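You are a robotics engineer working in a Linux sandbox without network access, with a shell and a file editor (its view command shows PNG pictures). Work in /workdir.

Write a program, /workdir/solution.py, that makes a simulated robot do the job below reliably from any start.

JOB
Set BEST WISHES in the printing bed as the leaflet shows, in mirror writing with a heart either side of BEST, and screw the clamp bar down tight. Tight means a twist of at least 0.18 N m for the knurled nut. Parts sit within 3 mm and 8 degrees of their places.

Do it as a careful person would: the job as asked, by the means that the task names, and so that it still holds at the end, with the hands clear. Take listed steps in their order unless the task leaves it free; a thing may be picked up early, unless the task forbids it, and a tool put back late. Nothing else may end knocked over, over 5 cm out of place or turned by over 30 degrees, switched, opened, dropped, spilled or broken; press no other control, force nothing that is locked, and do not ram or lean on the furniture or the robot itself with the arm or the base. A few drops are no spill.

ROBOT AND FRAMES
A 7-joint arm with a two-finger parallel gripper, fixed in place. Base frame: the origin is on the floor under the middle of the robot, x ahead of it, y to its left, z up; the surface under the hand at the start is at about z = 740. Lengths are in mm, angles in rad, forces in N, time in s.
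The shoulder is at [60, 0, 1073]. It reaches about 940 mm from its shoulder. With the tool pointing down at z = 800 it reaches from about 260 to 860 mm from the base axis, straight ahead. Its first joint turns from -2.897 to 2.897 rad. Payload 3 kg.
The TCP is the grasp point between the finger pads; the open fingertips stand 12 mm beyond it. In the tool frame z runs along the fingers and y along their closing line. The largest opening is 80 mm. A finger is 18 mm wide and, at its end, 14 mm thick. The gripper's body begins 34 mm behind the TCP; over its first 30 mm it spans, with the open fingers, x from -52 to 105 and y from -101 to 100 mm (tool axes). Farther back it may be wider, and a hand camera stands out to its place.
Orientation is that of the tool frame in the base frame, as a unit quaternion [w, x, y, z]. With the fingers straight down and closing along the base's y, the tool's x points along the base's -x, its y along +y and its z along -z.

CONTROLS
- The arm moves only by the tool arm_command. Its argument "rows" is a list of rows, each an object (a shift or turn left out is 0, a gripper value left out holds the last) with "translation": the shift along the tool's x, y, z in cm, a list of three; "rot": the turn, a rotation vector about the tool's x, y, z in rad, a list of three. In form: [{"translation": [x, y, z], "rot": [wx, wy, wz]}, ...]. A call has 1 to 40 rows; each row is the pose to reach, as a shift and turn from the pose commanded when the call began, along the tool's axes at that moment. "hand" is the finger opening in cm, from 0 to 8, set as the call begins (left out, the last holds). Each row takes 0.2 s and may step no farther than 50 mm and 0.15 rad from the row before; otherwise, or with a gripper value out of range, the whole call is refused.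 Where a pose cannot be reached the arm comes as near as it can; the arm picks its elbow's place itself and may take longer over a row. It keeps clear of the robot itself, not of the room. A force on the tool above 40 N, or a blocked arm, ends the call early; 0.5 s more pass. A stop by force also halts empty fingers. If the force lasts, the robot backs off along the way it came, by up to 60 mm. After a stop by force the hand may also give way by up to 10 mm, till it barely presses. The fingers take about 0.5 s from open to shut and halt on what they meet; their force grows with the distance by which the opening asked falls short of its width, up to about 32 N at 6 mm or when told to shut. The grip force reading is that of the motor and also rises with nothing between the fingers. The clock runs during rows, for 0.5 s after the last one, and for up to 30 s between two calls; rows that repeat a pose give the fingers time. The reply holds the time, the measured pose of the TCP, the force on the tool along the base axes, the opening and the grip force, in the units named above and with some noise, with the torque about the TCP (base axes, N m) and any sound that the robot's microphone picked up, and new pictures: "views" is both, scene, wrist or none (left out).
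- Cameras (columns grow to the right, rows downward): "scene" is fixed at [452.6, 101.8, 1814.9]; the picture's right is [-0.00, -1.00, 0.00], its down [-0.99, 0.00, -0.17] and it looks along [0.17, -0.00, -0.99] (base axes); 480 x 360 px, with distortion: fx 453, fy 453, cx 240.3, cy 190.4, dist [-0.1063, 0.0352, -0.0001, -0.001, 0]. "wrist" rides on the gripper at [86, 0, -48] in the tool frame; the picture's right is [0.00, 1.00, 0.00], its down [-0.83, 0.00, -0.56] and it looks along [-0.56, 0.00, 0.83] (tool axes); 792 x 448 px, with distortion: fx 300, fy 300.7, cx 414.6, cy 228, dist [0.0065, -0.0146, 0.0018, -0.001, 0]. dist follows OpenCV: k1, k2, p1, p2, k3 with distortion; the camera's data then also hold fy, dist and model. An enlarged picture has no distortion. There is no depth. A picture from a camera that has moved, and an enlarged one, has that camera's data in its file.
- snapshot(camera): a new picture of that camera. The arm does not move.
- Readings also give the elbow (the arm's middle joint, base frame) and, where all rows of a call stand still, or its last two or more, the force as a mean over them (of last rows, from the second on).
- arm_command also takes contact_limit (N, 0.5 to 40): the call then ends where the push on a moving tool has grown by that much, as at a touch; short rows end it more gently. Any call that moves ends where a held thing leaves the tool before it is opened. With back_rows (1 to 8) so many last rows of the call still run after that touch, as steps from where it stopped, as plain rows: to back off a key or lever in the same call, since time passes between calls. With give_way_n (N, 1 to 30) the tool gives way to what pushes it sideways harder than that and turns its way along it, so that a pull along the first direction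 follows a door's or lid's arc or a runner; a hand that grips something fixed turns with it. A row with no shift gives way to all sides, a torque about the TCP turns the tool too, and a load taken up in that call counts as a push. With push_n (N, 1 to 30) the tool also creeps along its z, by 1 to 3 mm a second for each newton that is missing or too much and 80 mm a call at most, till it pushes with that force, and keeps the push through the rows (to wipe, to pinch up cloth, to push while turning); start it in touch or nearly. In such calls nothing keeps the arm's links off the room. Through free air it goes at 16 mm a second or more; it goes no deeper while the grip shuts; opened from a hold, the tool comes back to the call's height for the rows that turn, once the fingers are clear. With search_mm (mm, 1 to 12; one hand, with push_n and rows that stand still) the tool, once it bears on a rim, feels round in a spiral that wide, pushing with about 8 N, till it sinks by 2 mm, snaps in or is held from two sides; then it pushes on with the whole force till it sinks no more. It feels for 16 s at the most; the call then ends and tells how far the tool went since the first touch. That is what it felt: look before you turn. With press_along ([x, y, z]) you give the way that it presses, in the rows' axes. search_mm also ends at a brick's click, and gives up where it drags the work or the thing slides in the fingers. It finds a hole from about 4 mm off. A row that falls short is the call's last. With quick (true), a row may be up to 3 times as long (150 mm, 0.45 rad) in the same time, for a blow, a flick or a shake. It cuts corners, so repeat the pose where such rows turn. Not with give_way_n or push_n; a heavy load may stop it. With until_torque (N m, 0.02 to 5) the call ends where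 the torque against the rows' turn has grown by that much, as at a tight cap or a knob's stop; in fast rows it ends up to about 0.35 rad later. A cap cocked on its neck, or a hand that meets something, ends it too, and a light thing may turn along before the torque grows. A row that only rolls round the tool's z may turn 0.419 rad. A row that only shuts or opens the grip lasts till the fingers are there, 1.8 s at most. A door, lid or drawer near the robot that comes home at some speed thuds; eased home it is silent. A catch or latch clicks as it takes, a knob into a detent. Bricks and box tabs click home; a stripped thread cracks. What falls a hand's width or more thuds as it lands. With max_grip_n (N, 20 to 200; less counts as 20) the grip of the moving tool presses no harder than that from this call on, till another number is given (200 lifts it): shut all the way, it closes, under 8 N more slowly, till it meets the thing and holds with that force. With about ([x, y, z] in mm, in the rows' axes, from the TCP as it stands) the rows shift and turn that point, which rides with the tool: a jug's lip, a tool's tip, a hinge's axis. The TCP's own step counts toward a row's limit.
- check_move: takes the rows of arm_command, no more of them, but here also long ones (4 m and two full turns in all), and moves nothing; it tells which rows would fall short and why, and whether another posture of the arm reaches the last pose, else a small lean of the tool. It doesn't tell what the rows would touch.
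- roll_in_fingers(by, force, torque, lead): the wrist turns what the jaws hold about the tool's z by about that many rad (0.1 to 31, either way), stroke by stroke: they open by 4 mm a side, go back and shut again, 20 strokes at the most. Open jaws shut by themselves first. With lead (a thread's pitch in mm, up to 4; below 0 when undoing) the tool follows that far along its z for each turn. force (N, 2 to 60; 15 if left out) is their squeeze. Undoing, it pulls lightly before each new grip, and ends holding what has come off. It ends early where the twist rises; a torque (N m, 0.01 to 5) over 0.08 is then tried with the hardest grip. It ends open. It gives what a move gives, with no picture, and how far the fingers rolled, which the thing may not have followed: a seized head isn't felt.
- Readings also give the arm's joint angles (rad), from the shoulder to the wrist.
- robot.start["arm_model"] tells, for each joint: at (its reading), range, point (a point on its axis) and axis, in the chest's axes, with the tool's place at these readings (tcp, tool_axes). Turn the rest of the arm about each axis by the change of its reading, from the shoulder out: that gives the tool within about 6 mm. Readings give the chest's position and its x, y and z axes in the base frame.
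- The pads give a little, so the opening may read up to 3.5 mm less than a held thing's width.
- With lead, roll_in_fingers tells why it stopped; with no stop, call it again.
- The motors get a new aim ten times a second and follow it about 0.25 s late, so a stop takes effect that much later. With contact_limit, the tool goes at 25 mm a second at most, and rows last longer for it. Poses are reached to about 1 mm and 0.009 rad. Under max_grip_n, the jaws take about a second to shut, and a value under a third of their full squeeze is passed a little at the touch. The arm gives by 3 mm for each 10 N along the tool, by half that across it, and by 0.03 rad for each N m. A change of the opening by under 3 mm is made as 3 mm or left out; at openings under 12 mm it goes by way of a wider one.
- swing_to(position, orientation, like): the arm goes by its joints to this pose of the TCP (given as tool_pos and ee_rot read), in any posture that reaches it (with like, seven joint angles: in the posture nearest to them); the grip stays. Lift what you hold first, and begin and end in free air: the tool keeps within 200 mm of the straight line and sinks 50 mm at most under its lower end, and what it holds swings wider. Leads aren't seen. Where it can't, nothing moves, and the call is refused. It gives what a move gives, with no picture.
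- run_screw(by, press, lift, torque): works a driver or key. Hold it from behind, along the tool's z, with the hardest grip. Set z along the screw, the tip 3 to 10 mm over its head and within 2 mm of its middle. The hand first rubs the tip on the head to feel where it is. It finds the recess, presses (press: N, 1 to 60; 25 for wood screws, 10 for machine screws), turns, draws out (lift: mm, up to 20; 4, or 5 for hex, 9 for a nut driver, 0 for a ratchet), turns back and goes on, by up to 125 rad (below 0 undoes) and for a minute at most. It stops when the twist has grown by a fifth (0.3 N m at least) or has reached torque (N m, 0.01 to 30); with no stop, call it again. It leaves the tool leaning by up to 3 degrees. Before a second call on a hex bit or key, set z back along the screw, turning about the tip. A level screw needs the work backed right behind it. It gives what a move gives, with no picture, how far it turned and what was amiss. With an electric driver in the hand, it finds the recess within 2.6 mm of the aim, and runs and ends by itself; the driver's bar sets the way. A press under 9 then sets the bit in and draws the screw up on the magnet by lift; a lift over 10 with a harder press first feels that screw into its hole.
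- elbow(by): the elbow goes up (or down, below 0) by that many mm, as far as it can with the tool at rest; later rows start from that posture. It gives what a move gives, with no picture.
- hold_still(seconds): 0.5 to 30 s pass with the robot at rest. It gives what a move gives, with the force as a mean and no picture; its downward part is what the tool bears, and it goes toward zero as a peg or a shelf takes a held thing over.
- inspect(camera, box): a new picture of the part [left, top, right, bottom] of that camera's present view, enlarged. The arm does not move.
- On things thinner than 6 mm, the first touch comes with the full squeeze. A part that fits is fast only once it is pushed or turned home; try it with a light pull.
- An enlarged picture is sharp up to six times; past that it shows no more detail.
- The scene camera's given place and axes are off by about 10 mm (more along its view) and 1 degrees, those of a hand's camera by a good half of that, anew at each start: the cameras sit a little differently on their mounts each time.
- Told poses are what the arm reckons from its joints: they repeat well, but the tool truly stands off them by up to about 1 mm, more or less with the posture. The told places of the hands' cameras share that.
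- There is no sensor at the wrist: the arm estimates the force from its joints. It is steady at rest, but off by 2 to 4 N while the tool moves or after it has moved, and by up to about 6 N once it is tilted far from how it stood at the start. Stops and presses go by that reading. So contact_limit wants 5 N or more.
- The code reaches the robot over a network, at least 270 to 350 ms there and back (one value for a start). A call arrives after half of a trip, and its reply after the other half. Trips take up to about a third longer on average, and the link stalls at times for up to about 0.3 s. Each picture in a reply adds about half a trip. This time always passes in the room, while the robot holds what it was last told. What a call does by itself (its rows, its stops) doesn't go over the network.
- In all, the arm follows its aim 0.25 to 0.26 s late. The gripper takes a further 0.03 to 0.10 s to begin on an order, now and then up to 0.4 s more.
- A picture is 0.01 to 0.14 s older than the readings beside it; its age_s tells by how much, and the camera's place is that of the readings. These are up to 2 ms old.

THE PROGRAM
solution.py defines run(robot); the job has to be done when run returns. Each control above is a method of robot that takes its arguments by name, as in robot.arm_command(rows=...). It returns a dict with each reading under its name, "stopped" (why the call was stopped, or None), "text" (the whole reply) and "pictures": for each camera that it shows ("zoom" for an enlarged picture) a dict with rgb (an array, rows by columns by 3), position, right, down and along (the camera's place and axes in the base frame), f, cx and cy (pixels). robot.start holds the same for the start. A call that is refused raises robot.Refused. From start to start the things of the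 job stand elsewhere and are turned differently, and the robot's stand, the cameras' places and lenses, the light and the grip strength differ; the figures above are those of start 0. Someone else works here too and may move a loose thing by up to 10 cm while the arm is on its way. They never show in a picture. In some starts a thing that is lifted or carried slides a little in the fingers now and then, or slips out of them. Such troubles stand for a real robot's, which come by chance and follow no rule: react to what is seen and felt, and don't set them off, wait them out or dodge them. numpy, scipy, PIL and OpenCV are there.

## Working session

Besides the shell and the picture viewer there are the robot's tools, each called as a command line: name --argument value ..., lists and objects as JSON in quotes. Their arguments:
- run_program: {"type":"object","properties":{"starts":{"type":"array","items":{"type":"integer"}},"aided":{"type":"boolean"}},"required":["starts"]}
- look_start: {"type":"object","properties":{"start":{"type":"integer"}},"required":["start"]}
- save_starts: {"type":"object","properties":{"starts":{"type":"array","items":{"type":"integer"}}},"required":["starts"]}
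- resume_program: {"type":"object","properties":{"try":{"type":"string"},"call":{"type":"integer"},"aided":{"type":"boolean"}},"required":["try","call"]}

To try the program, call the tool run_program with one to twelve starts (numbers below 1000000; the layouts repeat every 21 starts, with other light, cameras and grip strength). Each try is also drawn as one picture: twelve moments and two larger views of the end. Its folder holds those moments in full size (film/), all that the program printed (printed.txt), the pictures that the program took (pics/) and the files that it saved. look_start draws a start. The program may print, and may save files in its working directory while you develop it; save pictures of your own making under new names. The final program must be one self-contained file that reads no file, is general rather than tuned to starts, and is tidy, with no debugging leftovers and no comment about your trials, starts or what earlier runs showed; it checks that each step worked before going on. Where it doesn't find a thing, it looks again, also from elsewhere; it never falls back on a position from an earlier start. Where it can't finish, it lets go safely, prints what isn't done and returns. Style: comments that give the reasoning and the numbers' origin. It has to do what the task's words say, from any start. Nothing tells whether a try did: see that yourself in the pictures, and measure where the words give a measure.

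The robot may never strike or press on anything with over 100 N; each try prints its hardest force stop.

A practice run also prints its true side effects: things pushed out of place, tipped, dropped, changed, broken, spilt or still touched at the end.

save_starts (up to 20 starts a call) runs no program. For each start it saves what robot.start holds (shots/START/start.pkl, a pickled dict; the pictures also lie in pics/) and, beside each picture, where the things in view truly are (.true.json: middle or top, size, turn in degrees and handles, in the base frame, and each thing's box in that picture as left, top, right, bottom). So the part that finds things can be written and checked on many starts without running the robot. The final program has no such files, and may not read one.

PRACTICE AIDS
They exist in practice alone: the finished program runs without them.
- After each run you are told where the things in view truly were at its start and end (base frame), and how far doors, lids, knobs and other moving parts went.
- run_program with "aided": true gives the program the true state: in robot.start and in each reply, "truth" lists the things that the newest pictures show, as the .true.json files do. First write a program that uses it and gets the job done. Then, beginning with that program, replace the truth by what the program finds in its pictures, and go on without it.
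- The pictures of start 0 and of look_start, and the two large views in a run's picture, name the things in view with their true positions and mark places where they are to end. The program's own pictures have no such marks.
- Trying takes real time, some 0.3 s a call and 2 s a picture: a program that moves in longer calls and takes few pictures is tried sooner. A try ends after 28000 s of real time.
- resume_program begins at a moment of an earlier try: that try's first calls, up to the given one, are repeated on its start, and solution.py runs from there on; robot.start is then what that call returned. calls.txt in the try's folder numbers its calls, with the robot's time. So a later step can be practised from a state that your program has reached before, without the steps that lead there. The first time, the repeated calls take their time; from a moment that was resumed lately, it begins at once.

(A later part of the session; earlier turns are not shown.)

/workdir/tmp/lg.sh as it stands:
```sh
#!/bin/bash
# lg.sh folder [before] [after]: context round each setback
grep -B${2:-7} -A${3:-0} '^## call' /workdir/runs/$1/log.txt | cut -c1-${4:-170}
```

```bash
cd /workdir && for s in 2 4; do echo == $s; grep -A1 "feel\|^## \|drag" runs/024_start$s/log.txt | grep -v "^--\|   bed\|^$" | cut -c1-260; grep -o "short [-0-9.]*" runs/024_start$s/log.txt | cut -c7- | tr '\n' ' '; grep "^move" runs/024_start$s/log.txt | grep -v "lean 0>0 seat"; grep twist runs/024_start$s/log.txt | awk '{printf "%s:%s%s ", $2,$3,($4=="True"?"!":"")}'; echo; done; tmp/lg.sh 024_start2 3 | head -5
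```

```text
== 2
## call 45 Setback: the heart isn't where it was
   feel [747.4, 51.1, 785.9] [-2.1, 0.5, 0.9] stopped in row 3: it sank and bears again, or is held from two sides; the commanded pose is now the measured one 
stopped in row 3: it sank and bears again, or is held from two sides; the commanded pose is now the measured one
   feel [747.7, 69.6, 785.1] [-2.7, -0.4, 1.9] stopped in row 3: it sank and bears again, or is held from two sides; the commanded pose is now the measured one 
stopped in row 3: it sank and bears again, or is held from two sides; the commanded pose is now the measured one
   feel [748.1, 90.2, 783.9] [-1.3, 0.5, 0.7] stopped in row 3: it sank and bears again, or is held from two sides; the commanded pose is now the measured one 
stopped in row 3: it sank and bears again, or is held from two sides; the commanded pose is now the measured one
   feel [747.1, 129.4, 784.8] [0.5, 1.7, 1.7] stopped in row 3: it sank and bears again, or is held from two sides; the commanded pose is now the measured one 
stopped in row 3: it sank and bears again, or is held from two sides; the commanded pose is now the measured one
   feel [682.9, 108.3, 784.5] [-0.8, -1.7, 0.4] stopped in row 3: it sank and bears again, or is held from two sides; the commanded pose is now the measured one 
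stopped in row 3: it sank and bears again, or is held from two sides; the commanded pose is now the measured one
   feel [681.9, 146.3, 788.2] [-0.1, -1.4, 1.5] stopped in row 3: it sank and bears again, or is held from two sides; the commanded pose is now the measured one 
stopped in row 3: it sank and bears again, or is held from two sides; the commanded pose is now the measured one
   feel [714.9, 98.5, 785.3] [-1.5, 0.6, 0.6] stopped in row 3: it sank and bears again, or is held from two sides; the commanded pose is now the measured one 
stopped in row 3: it sank and bears again, or is held from two sides; the commanded pose is now the measured one
   feel [714.9, 9.2, 791.8] [-5.1, -1.2, 0.8] stopped in row 3: it sank and bears again, or is held from two sides; the commanded pose is now the measured one 
stopped in row 3: it sank and bears again, or is held from two sides; the commanded pose is now the measured one
   feel [716.4, 187.2, 790.6] [0.2, -0.7, 0.5] stopped in row 3: it sank and bears again, or is held from two sides; the commanded pose is now the measured one 
stopped in row 3: it sank and bears again, or is held from two sides; the commanded pose is now the measured one
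## call 486 The type is set and the clamp bar is screwed down.
## call 486 cpu 65 calls 486
8.6 10.6 9.7 1.5 9.9 0.6 0.7 0.4 0.2 7.4 0.5 7.6 13.2 0.8 2.3 move B [761.4 387.  763. ] w18/27 [-0.9  0.  28.4] lean 8>8 seat t=194
move S [797.1 -52.9 763. ] w18/27 [ 0.3  0.  32.7] lean 22>23 seat t=531
move bar [487.2  52.7 754.3] w11.3/16 [ 0.   0.  18.8] lean 6>0 seat t=575
move nut [772.9 447.  755. ] w26.2/35 [-3.6 -2.1 19.2] lean 23>23 stop t=843
0.3:4.3 0.3:4.3 0.3:4.4 0.3:4.3 0.3:4.3 0.3:4.3 0.3:4.4 0.3:4.3 0.3:0.5! 0.5:0.1! 0.3:0.2! 0.5:0.1! 0.3:0.4! 0.5:4.5 0.3:4.2 0.3:4.5 0.3:4.5 0.3:4.4 0.3:4.4 0.3:4.4 0.3:4.1! 0.5:0.9! 0.3:0.2! 0.5:4.2 0.3:0.0! 0.5:4.4 
== 4
drag [-2.  -9.8  0. ]
   feel [759.0, 81.1, 784.9] [-0.8, -1.2, -0.7] stopped in row 3: it sank and bears again, or is held from two sides; the commanded pose is now the measured one 
stopped in row 3: it sank and bears again, or is held from two sides; the commanded pose is now the measured one
   feel [754.8, 99.6, 784.1] [0.7, -0.3, 0.5] stopped in row 3: it sank and bears again, or is held from two sides; the commanded pose is now the measured one 
stopped in row 3: it sank and bears again, or is held from two sides; the commanded pose is now the measured one
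   feel [736.2, 35.1, 795.2] [-1.1, 0.4, 0.4] stopped in row 3: it sank and bears again, or is held from two sides; the commanded pose is now the measured one 
stopped in row 3: it sank and bears again, or is held from two sides; the commanded pose is now the measured one
   feel [701.8, 208.7, 791.1] [-4.3, -2.2, 2.2] stopped in row 3: it sank and bears again, or is held from two sides; the commanded pose is now the measured one 
stopped in row 3: it sank and bears again, or is held from two sides; the commanded pose is now the measured one
## call 466 The type is set and the clamp bar is screwed down.
## call 466 cpu 69 calls 466
8.3 9.8 0.8 0.3 0.2 0.1 1.3 0.3 0.3 0.4 0.1 0.4 0.4 0.2 0.4 move B [738.4 533.5 763. ] w18/27 [ 6.4  0.  29.8] lean 38>38 stop t=166
move heart [797.4 279.3 763. ] w18/27 [-0.9  0.  28.4] lean 8>8 seat t=327
move W [471.2 121.2 748. ] w18/27 [13.5  0.  25.1] lean 15>59 stop t=356
move I [737.9 495.4 763. ] w16/25 [ 0.   1.8 24.5] lean 30>30 stop t=419
move bar [497.6 275.2 755.7] w11.3/16 [ 0.   0.  18.8] lean 1>0 seat t=590
0.3:1.9 0.3:4.4 0.3:4.4 0.3:4.4 0.3:0.2! 0.5:4.2 0.3:0.7! 0.5:3.8 0.3:4.4 0.3:2.7! 0.5:2.0 0.3:0.3! 0.5:4.1 0.3:0.2! 0.5:0.3! 0.3:0.9 0.3:4.4 0.3:4.4 0.3:4.4 0.3:4.4 0.3:4.4 0.3:4.1! 0.5:0.8 0.3:0.3! 0.5:1.5! 0.3:0.0! 0.5:0.8! 
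found bed(716,99) bar(487,52) H(682,-294) W(571,-192) T(623,-285) nut(617,-218) R(635,-92) S(605,50) heart(623,-39) S(592,331) heart(612,261) I(672,396) N(776,348) E(733,
move heart [622.8 -39.2 763. ] w18/27 [ 0.   0.  28.5] lean 0>0 seat t=85
   hover I -0.07 [-5.1 -6.9  0. ] 24.7 deg [ 9.8 13.4  0. ]
## call 45 Setback: the heart isn't where it was
--
```

```bash
cd /workdir && ls && wc -l src/*.py && cat build.sh && grep -n "BIAS" -r src
```

```text
build.sh
lib0.py
pics
runs
shots
solution.py
src
start0
tmp
   201 src/a_geom.py
   105 src/b_parts.py
   344 src/c_view.py
   155 src/d_arm.py
   260 src/e_world.py
   269 src/f_plan.py
   285 src/g_work.py
   396 src/h_job.py
  2015 total
#!/bin/bash
# ./build.sh      -> final solution.py (no #DEV lines);  ./build.sh dev -> with notes + recorder
cd /workdir
python - "$1" <<'PY'
import glob,sys
parts=[open(f).read().strip('\n') for f in sorted(glob.glob('src/*.py'))]
s='\n\n\n'.join(parts)+'\n'
if sys.argv[1]=='dev': s+=open('tmp/rec.py').read()
else: s=''.join(l for l in s.splitlines(True) if '#DEV' not in l)
open('solution.py','w').write(s); compile(s,'solution.py','exec')
PY
src/h_job.py:11:BIAS = [(1.8, 0, 0), (0, -2.5, 0), (-1.8, 1.5, 0)]  #DEV
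src/h_job.py:303:            goal = shifted(goal, bed.frame[:3, :3] @ BIAS.pop()) if BIAS else goal  #DEV
```

```bash
cd /workdir && cat src/h_job.py
```

```text
# ---------------------------------------------------------------------------
# The job.
# ---------------------------------------------------------------------------

# The leaflet's rows from above, left to right as seen from the robot; all glyphs point away from it.
FAR_ROW = ("heart", "T", "S", "E", "B", "heart")
NEAR_ROW = ("S", "E", "H", "S", "I", "W")
NUT_ON, NUT_HOME = STUD_TOP - 2, SPACER_TOP + 5     # a nut sinks 2 mm before its thread takes
BIAS = [(1.8, 0, 0), (0, -2.5, 0), (-1.8, 1.5, 0)]  #DEV
NUT_WIDTH, NUT_GAP = 26.2, 35.0
TOUCH = 7           # N; the force reading wanders by up to 4 N on the move
# Tight is 0.18 N m. The arm's estimate of a twist on the move may be 0.12 too high, so a nut is
# snug at 0.3 and is drawn on from there; the pads slip on it at about 0.45.
SNUG, FIRM = 0.3, 0.5


class Seat:
    """Where a part belongs in the bed's frame, in each of the turns that look alike."""

    def __init__(self, name, place):
        count = {"H": 2, "I": 2, "bar": 2, "nut": 12}.get(name, 1)
        self.name, self.frames = name, [upright(place, 2 * math.pi * k / count) for k in range(count)]

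    def nearest(self, frame):
        return min(self.frames, key=lambda own: apart(own, frame)[1])


class Job(Looker):
    """The leaflet's steps: the far row, the near row, the bar and the nuts."""

    def __init__(self, robot):
        super().__init__(robot)
        self.steps = [[Seat(name, ((k - 2.5) * PITCH, y, PLATE)) for k, name in enumerate(row)][::-1]
                      for row, y in ((FAR_ROW, ROW), (NEAR_ROW, -ROW))]
        self.steps += [[Seat("bar", (0, 0, SPACER_TOP))], [Seat("nut", (x, 0, NUT_HOME)) for x in (STUD, -STUD)]]
        self.dragged = None     # where the bed was left after it had been pulled nearer

    def open_steps(self):
        filled = [part.seat for part in self.world.seated]
        steps = [[seat for seat in step if seat not in filled] for step in self.steps]
        return [step for step in steps if step]

    def work(self):
        setbacks, lost = 0, True    # setbacks since a part was last seated
        for _ in range(100):        # 15 parts, and far more second tries than they ever need
            seated = len(self.world.seated)
            try:
                if lost:
                    self.take_stock((0, 0.5, -0.5)[setbacks % 3])
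                    lost = False
                if self.open_steps():
                    self.advance(self.open_steps()[0])
                elif self.check_seats():
                    return
                setbacks *= len(self.world.seated) == seated
            except (Setback, self.robot.Refused) as setback:
                print(f"Setback: {setback}")
                setbacks, lost = setbacks + 1, True
                if setbacks > 7:
                    return

    def take_stock(self, turned):
        self.free_hand()
        if not self.bed:
            self.get_bearings()
        self.world.parts = [self.bed] + self.world.seated
        self.check_seats()
        self.survey(turned, [seat.name for seat in itertools.chain(*self.open_steps())])
        for seat in itertools.chain(*self.open_steps()):
            for part in self.world.named(seat.name):
                if part.shape is not NUT and self.is_home(part.frame, seat):
                    part.seat = seat

    def is_home(self, frame, seat):
        frame = inverse(self.bed.frame) @ frame
        distance, angle = apart(frame, seat.nearest(frame))
        return distance < 2.5 and (frame[2, 2] > 0.99 if seat.name == "nut" else angle < 0.12)

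    def shows_home(self, view, part, seat):
        """Whether the picture shows the right part right down in its seat, the right way round."""
        view = view.but(self.world.covers(part))
        home = self.bed.frame @ seat.nearest(inverse(self.bed.frame) @ part.frame)
        score, seen = judge([view], part.shape, fit([view], part.shape, home, 1.5, loose((1, 1, 0.5), 0.02)), 0.3)
        good = score > 0.3 and seen.name in (seat.name, None) and self.is_home(seen.frame, seat)
        note("   home %s %.2f" % (seen.name, score), (inverse(home) @ seen.frame)[:3, 3], np.array(getattr(seen, "dbg", [0] * 4))[1:4] * 100, "" if good else "NOT HOME") if not good or not part.seat else None  #DEV
        return good

    def check_seats(self):
        """Looks whether all that was seated still is; what shows amiss twice is forgotten."""
        view = self.locate_bed()
        amiss = [part for part in self.world.seated if not self.shows_home(view, part, part.seat)]
        if amiss:
            view = self.look(carry(self.bed.frame, BED.corners), 250, self.ahead + 1.2, 0.2, 0.25)
            self.follow_bed(view, self.bed.frame, 3)
            amiss = [part for part in amiss if not self.shows_home(view, part, part.seat)]
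            self.world.parts = [part for part in self.world.parts if part not in amiss]
        self.check_studs(view.but(self.world.covers(self.bed)))
        return not amiss

    def check_studs(self, view):
        """Takes note of nuts that sit on a stud, at any height, and haven't been drawn tight."""
        for seat in self.steps[-1]:
            if all(part.seat is not seat for part in self.world.seated):
                frames = [fit([view], NUT, shifted(self.bed.frame @ seat.frames[0], Z * rise), 2, loose((0.5, 0.5, 2), 0.03))
                          for rise in range(-4, 9, 3)]
                score, nut = max((judge([view], NUT, frame) for frame in frames), key=lambda guess: guess[0])
                note("   stud %.2f" % score, nut.middle)  #DEV
                if score > 0.5:
                    self.world.parts.append(nut)

    # --- choosing what to do next ---

    def goals(self, seat):
        lift = Z * (NUT_ON - NUT_HOME) * (seat.name == "nut")
        return [Target(shifted(self.bed.frame @ frame, lift), 0, None) for frame in seat.frames]

    def advance(self, seats):
        """Makes one move toward filling one of the seats."""
        world, planner = self.world, self.planner
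        for seat in seats if seats[0].name == "nut" else ():
            for nut in world.named("nut"):
                x, y, z = (inverse(self.bed.frame @ seat.frames[0]) @ nut.frame)[:3, 3]
                if math.hypot(x, y) < 4 and -4 < z < STUD_TOP - NUT_HOME + 2:
                    return self.grip_on_stud(nut, seat)     # a pull on it could lift the bed
        self.make_room()
        wanted = [(seat, part) for seat in seats for part in world.named(seat.name)]
        wanted += [(seat, part) for seat in seats if seat.name in GLYPHS and not world.named(seat.name)
                   for part in world.named(None)]
        for boldness, (seat, part) in itertools.product(range(4), wanted):
            move = planner.plan(part, self.goals(seat), boldness)
            if move:
                return self.move(part, *move, seat)
        # A part that is needed later may be in the way. The spare blocks have to stay put.
        later = [part for seat in itertools.chain(*self.open_steps()) for part in world.named(seat.name)]
        middles = [part.middle for _, part in wanted] + [self.goals(seat)[0].frame[:3, 3] for seat in seats]
        for part in set(later) if wanted else ():
            if any(0 < math.dist(part.middle, middle) < 45 + part.shape.radius for middle in middles):
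                for move in planner.moves(part, part.frame, grips_of(part.shape), planner.stops(part, STANDING)):
                    return self.move(part, *move, None)
        raise Setback(f"no {' or '.join(seat.name for seat in seats)} can be {'reached' if wanted else 'found'}")

    def make_room(self):
        """Slides the bed a little if it lies too far off or too near the leaflet, by a grip across
        the rails of its near row, which the bar would cover."""
        bed, planner = self.bed, self.planner
        if (planner.hardship(bed.frame) < 0.75 or any(part.shape is BAR for part in self.world.seated)
                or self.dragged is not None and apart(self.dragged, bed.frame)[0] < 15):
            return
        goal = planner.better_place(bed)
        grips = [Grip(upright((0, -ROW, PLATE + 13.5), angle) @ pose(axes=DOWN), 38.9, 47.9, 0, False) for angle in (0, math.pi)]
        for grip, _ in planner.moves(bed, bed.frame, grips, [] if goal is None else [Target(goal, 0, goal)]):
            note("drag", (inverse(bed.frame) @ goal)[:3, 3])  #DEV
            self.travel(above(bed.frame @ grip.hold), grip.opening)
            if not self.follow_bed(self.picture(bed.corners), bed.frame, 3):
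                raise Setback("the bed has moved")
            self.clasp(bed.frame @ grip.hold, grip)
            self.go(between(self.arm.aim, goal @ inverse(bed.frame) @ self.arm.aim, 4, 0.02), contact_limit=25)
            self.world.shift(bed, self.arm.tool @ inverse(grip.hold))
            self.let_go(grip.opening)
            self.locate_bed()
            self.dragged = bed.frame
            return

    # --- taking and setting down ---

    def lower(self, goal, slow=6.0):
        """Comes down to a pose, the last mm slowly, till it touches. Gives how far short it ends."""
        near = above(goal, min(slow, self.arm.aim[2, 3] - goal[2, 3]))
        self.go(between(self.arm.aim, near) + between(near, goal, 2), contact_limit=TOUCH)
        return self.arm.tool[2, 3] - goal[2, 3]

    def clasp(self, tool, grip):
        """Comes down round a thing from above it, and shuts the fingers on it."""
        self.go(between(self.arm.aim, above(tool, HOVER - 4)))
        if self.lower(tool) > 2.5:
            raise Setback("the fingers met something on their way down")
        self.go([self.arm.aim], 0)
        note("   clasp", self.arm.gap, difference(self.arm.tool, tool)[:3])  #DEV
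        least, most = (grip.width - 3.6, grip.width + 1.5) if grip.width else (8, grip.opening - 4)
        if not least < self.arm.gap < most:     # the pads give by up to 3.5 mm
            raise Setback(f"the fingers shut to a gap of {self.arm.gap} mm")

    def let_go(self, gap):
        self.load = None
        self.go([self.arm.aim], gap)
        self.go(between(self.arm.aim, above(self.arm.aim), 14))

    def glance_round(self, view, place):
        """Takes note of what has come to stand near a place since the survey."""
        self.notice(view, [spot for spot in self.world.unexplained(view.aimed(place, 75, 0.7))
                           if math.dist(spot, place) < 70])

    def confirm(self, part, grip):
        """From right above a part, fits and reads it afresh; tells whether the grip is still good."""
        self.travel(above(part.frame @ grip.hold), grip.opening)
        view = self.picture(np.vstack([part.corners, around(part.middle, 45)]))
        alone = view.but(self.world.covers(part))
        guesses = [nudged(part.frame, (0, 0, 0, 0, 0, mm / part.shape.radius)) for mm in range(-5, 6)]
        frame = search(alone, part.shape, guesses[5:6] if part.shape is NUT else guesses, 8, 0.7, -Z)[0][1]
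        score, seen = judge([alone], part.shape, self.world.refit([alone], part.shape, frame, 2), 0.1)
        note("   hover %s %.2f" % (seen.name, score), seen.middle - part.middle, "%.1f deg" % np.degrees(apart(seen.frame, part.frame)[1]), np.array(getattr(seen, "dbg", [0] * 4))[1:4] * 100)  #DEV
        if score < SEEN:
            self.mistakes.append(part.middle)
            raise Setback(f"the {part.name or 'block'} isn't where it was")
        if part.shape is NUT:       # its turn doesn't show, and doesn't matter
            seen.frame = seen.frame @ upright((0, 0, 0), turn_vector(inverse(seen.frame) @ part.frame)[2])
        same = seen.name in (part.name, None) and apart(seen.frame, part.frame)[1] < 0.4
        part.name, part.frame = seen.name or part.name, seen.frame
        self.glance_round(view, part.middle)
        efforts = self.planner.efforts(self.planner.gauge(part), [part.frame @ grip.hold], [grip.opening], least=1)
        return same and np.isfinite(efforts[0])

    def move(self, part, grip, target, seat):
        """Takes a part to its seat, or to a stop on the mat."""
        note("move", part.name, part.middle, "w%s/%.0f" % (grip.width, grip.opening), grip.hold[:3, 3], "lean %.0f>%.0f" % tuple(np.degrees(leans(np.array([part.frame, target.frame]) @ grip.hold))), "seat" if target.rest is None else "stop", "t=%.0f" % self.arm.reply["clock"])  #DEV
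        if not self.confirm(part, grip):
            return
        if target.rest is None and part.name != seat.name:
            raise Setback("a block can't be read")
        self.clasp(part.frame @ grip.hold, grip)
        # The pads square and centre the part; along them, it is where the hand's error left it.
        error = inverse(part.frame @ grip.hold) @ self.arm.tool
        hold = grip.hold @ pose(error[:3, 3] * (1, 0, 1), turn(Y * turn_vector(error)[1]))
        self.load, self.grip = part, grip._replace(hold=hold)
        if self.go(between(self.arm.aim, above(self.arm.aim), 7)):
            raise Setback(f"the {part.name} can't be lifted")
        if target.rest is None:
            self.set_in(seat, inverse(self.bed.frame) @ target.frame)
        else:
            self.set_aside(target)

    def study_load(self):
        """Fits the part in the fingers, and tells whether it shows. It can have slid only along the
        pads and turned only about their closing line; such a pose has to show clearly better than
        the one that it was taken in."""
        part = self.load
        view, tool = self.picture(np.vstack([part.corners, around(part.middle, 22)])), self.arm.tool

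        def rated(frame, reach, shift, swing):
            known = loose((shift, 0.3, shift), (0.005, swing, 0.005), tool[:3, :3])
            frame = fit([view], part.shape, frame, reach, known)
            return judge([view], part.shape, frame)[0], frame

        kept = rated(part.frame, 1.5, 0.5, 0.02)
        slid = max((rated(tool @ pose((x, 0, z), turn(Y * swing / part.shape.radius)) @ inverse(self.grip.hold), 3, 4, 0.15)
                    for x, z, swing in grid((-4, 0, 4), (0, 4, 8), (-10, -5, 0, 5, 10))), key=lambda entry: entry[0])
        score, frame = slid if slid[0] > kept[0] + 0.06 else kept
        note("   load", *[x for s, f in (kept, slid) for d in [difference(f, part.frame)] for x in ("%.2f" % s, d[:3] @ tool[:3, :3], "%.1f |" % np.degrees(d[3:] @ tool[:3, 1]))], self.arm.gap, "SLID" if frame is slid[1] else "")  #DEV
        if score > SEEN:
            part.frame, self.grip = frame, self.grip._replace(hold=inverse(frame) @ tool)
        return score > SEEN

    def can_reach(self, frame):
        """Whether the load can be brought to that pose, and let go of there."""
        room, tool = self.planner.gauge(self.load), frame @ self.grip.hold
        return np.isfinite(self.planner.efforts(room, [tool, tool], [self.arm.gap, self.grip.opening], least=0)).all()

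    def set_aside(self, target=None):
        """Sets the load down on the mat: at the target if that can still be, else wherever it can."""
        part, planner = self.load, self.planner
        for _ in range(3):
            if target is None:
                targets = planner.stops(part, STANDING) + [stop._replace(cost=stop.cost + 3) for stop in planner.stops(part, LYING + [part.frame[:3, :3]])]
                target = next(planner.moves(part, None, [self.grip], targets), (None, None))[1]
            if target is None:
                break
            self.travel(above(target.frame @ self.grip.hold))
            if self.grip.width:
                self.study_load()
            self.glance_round(self.picture(around(target.frame[:3, 3], 60)), target.frame[:3, 3])
            near = carry(inverse(target.rest), self.world.obstacles(part))
            if self.can_reach(target.frame) and part.solid.distance(near).min() > -1:
                self.lower(shifted(target.frame @ self.grip.hold, -0.3 * Z), 10)
                self.let_go(self.grip.opening + WIDER)
                part.frame = target.rest
                return
            target = None
        raise Setback(f"there is no place to set the {part.name} down")

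    def feel_in(self):
        """Presses lightly on a rim and feels round for the way in."""
        down = -self.arm.tool[2, :3]
        reply = self.arm.restart(self.robot.arm_command(rows=[{}] * 3, push_n=8, search_mm=3, press_along=list(down)))
        note("   feel", reply["tool_pos"], reply["force"], reply["stopped"], reply["text"].split("1.0]]")[-1])  #DEV

    def set_in(self, seat, place):
        """Brings the load over its place in the bed, sees both from there, and lowers it. The tool's
        true height is off by up to 1 mm both here and where the part was taken."""
        part, bed = self.load, self.bed
        entry = {"bar": STUD_TOP - SPACER_TOP, "nut": 2}.get(seat.name, 10)     # till it meets a rim
        for _ in range(4):
            self.travel(above(bed.frame @ place @ self.grip.hold))
            if not self.study_load():
                break
            if not self.follow_bed(self.picture(bed.corners), bed.frame, 3):
                self.locate_bed()
                continue
            if not self.can_reach(bed.frame @ place):
                return self.set_aside()
            goal = bed.frame @ place @ self.grip.hold
            goal = shifted(goal, bed.frame[:3, :3] @ BIAS.pop()) if BIAS else goal  #DEV
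            self.go(between(self.arm.aim, above(goal, HOVER - 4)))
            if self.lower(above(goal, entry + 4), 4) < 2:
                # The joints stick a little; the miss stays the same on the rest of the way down.
                miss = difference(above(goal, entry + 4), self.arm.tool)
                self.lower(shifted(goal, miss[:3] * (1, 1, 0) - 2 * Z), entry + 6)
                note("   lowered miss", miss[:3], "short %.1f" % (self.arm.tool - goal)[2, 3], self.arm.reply["force"])  #DEV
                if part.shape is NUT or (self.arm.tool - goal)[2, 3] > 3.5:
                    self.feel_in()
                if (self.arm.tool - goal)[2, 3] < 3.5:
                    return self.screw(part, seat) if part.shape is NUT else self.release(part, seat)
            self.go(between(self.arm.aim, above(goal), 10))
        raise Setback(f"the {part.name} won't go into its place")

    def release(self, part, seat, gap=None):
        """Lets go of a part in its seat, and looks whether it is home."""
        self.let_go(gap or self.grip.opening)
        view = self.picture(np.vstack([part.corners, self.bed.corners]))
        if not (self.follow_bed(view, self.bed.frame, 3) and self.shows_home(view, part, seat)):
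            if not self.shows_home(self.locate_bed(), part, seat):
                raise Setback(f"the {part.name} isn't home")
        part.seat, part.frame = seat, self.bed.frame @ seat.nearest(inverse(self.bed.frame) @ part.frame)

    def grip_on_stud(self, nut, seat):
        """Takes hold of a nut that already sits on its stud, and screws it down."""
        x, y, _ = (self.bed.frame @ seat.frames[0])[:3, 3]
        nut.frame = upright((x, y, nut.frame[2, 3]), 0)
        grips = [grip for grip in grips_of(NUT) if grip.final]
        for grip, _ in self.planner.moves(nut, nut.frame, grips, [Target(nut.frame, 0, None)]):
            self.confirm(nut, grip)
            self.clasp(upright(nut.frame[:3, 3], 0) @ grip.hold, grip)
            return self.screw(nut, seat)
        raise Setback("the nut on its stud can't be reached")

    def twist(self, torque):
        """Turns the gripped nut along its thread (M6, 1 mm a turn), till the last joint ends or the
        torque is met. Gives the angle at which it was met, or None."""
        arm, first = self.arm, self.arm.joints[6]
        angles = span(0, max(arm.chain.high[6] - first, 0), 0.13)
        stop = self.go([arm.aim @ upright((0, 0, a / (2 * math.pi)), a) for a in angles], until_torque=torque)
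        note("   twist", torque, "%.1f" % (arm.joints[6] - first), bool(stop), arm.tool[:3, 3], arm.gap, "%.2f" % arm.joints[2])  #DEV
        return arm.joints[6] - first if "torque" in (stop or "") else None

    def screw(self, nut, seat):
        """Runs the nut down stroke by stroke with the hardest grip. The first nut tips the bar, whose
        other end rises by 2 mm, so the twist may grow slowly: a nut counts as tight once it has been
        snug and drawn on in three strokes running, in the last of them from its start."""
        arm, self.load, drawn = self.arm, None, 0
        # At this height the pads span the nut wherever it is, and clear the bar's raised end.
        place = np.r_[arm.aim[:2, 3], self.bed.frame[2, 3] + NUT_HOME + 17.5]
        for count in range(22):     # the thread takes 41 rad, or 9 strokes
            if count:
                self.go([arm.aim], NUT_GAP)
                angles = span(0, arm.joints[6] - arm.chain.low[6], 0.4)
                self.go([arm.aim @ upright((0, 0, 0), -a) for a in angles])
                self.go(between(arm.aim, upright(place, heading(-arm.aim[:3, 0])) @ pose(axes=DOWN), 3))
                self.go([arm.aim], 0)
            if not -3.6 < arm.gap - NUT_WIDTH < 1.5:
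                raise Setback("the nut isn't between the fingers")
            snug_at = self.twist(SNUG)
            drawn = 0 if snug_at is None else drawn + 1
            if drawn:
                self.twist(FIRM)
            if drawn >= 3 and snug_at < 1.5:
                nut.frame = self.bed.frame @ seat.frames[0]
                return self.release(nut, seat, NUT_GAP)
        raise Setback("the nut doesn't draw tight")

    def free_hand(self):
        """After a setback: sets down what is held, or opens the fingers a little, and rises."""
        arm = self.arm
        if self.load:
            try:
                self.go(between(arm.aim, above(arm.aim, 20), 10))
                return self.set_aside()
            except Setback:
                pass
        if self.load:       # no good place: it is set down on whatever is below
            self.lower(shifted(arm.aim, Z * (MAT_TOP - self.load.corners[:, 2].min())), 20)
        if arm.tool[2, 3] < MAT_TOP + 110:
            self.let_go(min(arm.gap + 6, WIDE) if arm.reply["gripper_force"] > 5 and arm.gap > 3 else None)


def run(robot):
    job = Job(robot)
    try:
        job.work()
    finally:
        try:
            job.free_hand()
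        except (Setback, robot.Refused) as setback:
            print(f"The hand couldn't be freed: {setback}")
    left = [seat.name for step in job.open_steps() for seat in step]
    print(f"Not done: {', '.join(left)}" if left else "The type is set and the clamp bar is screwed down.")
```

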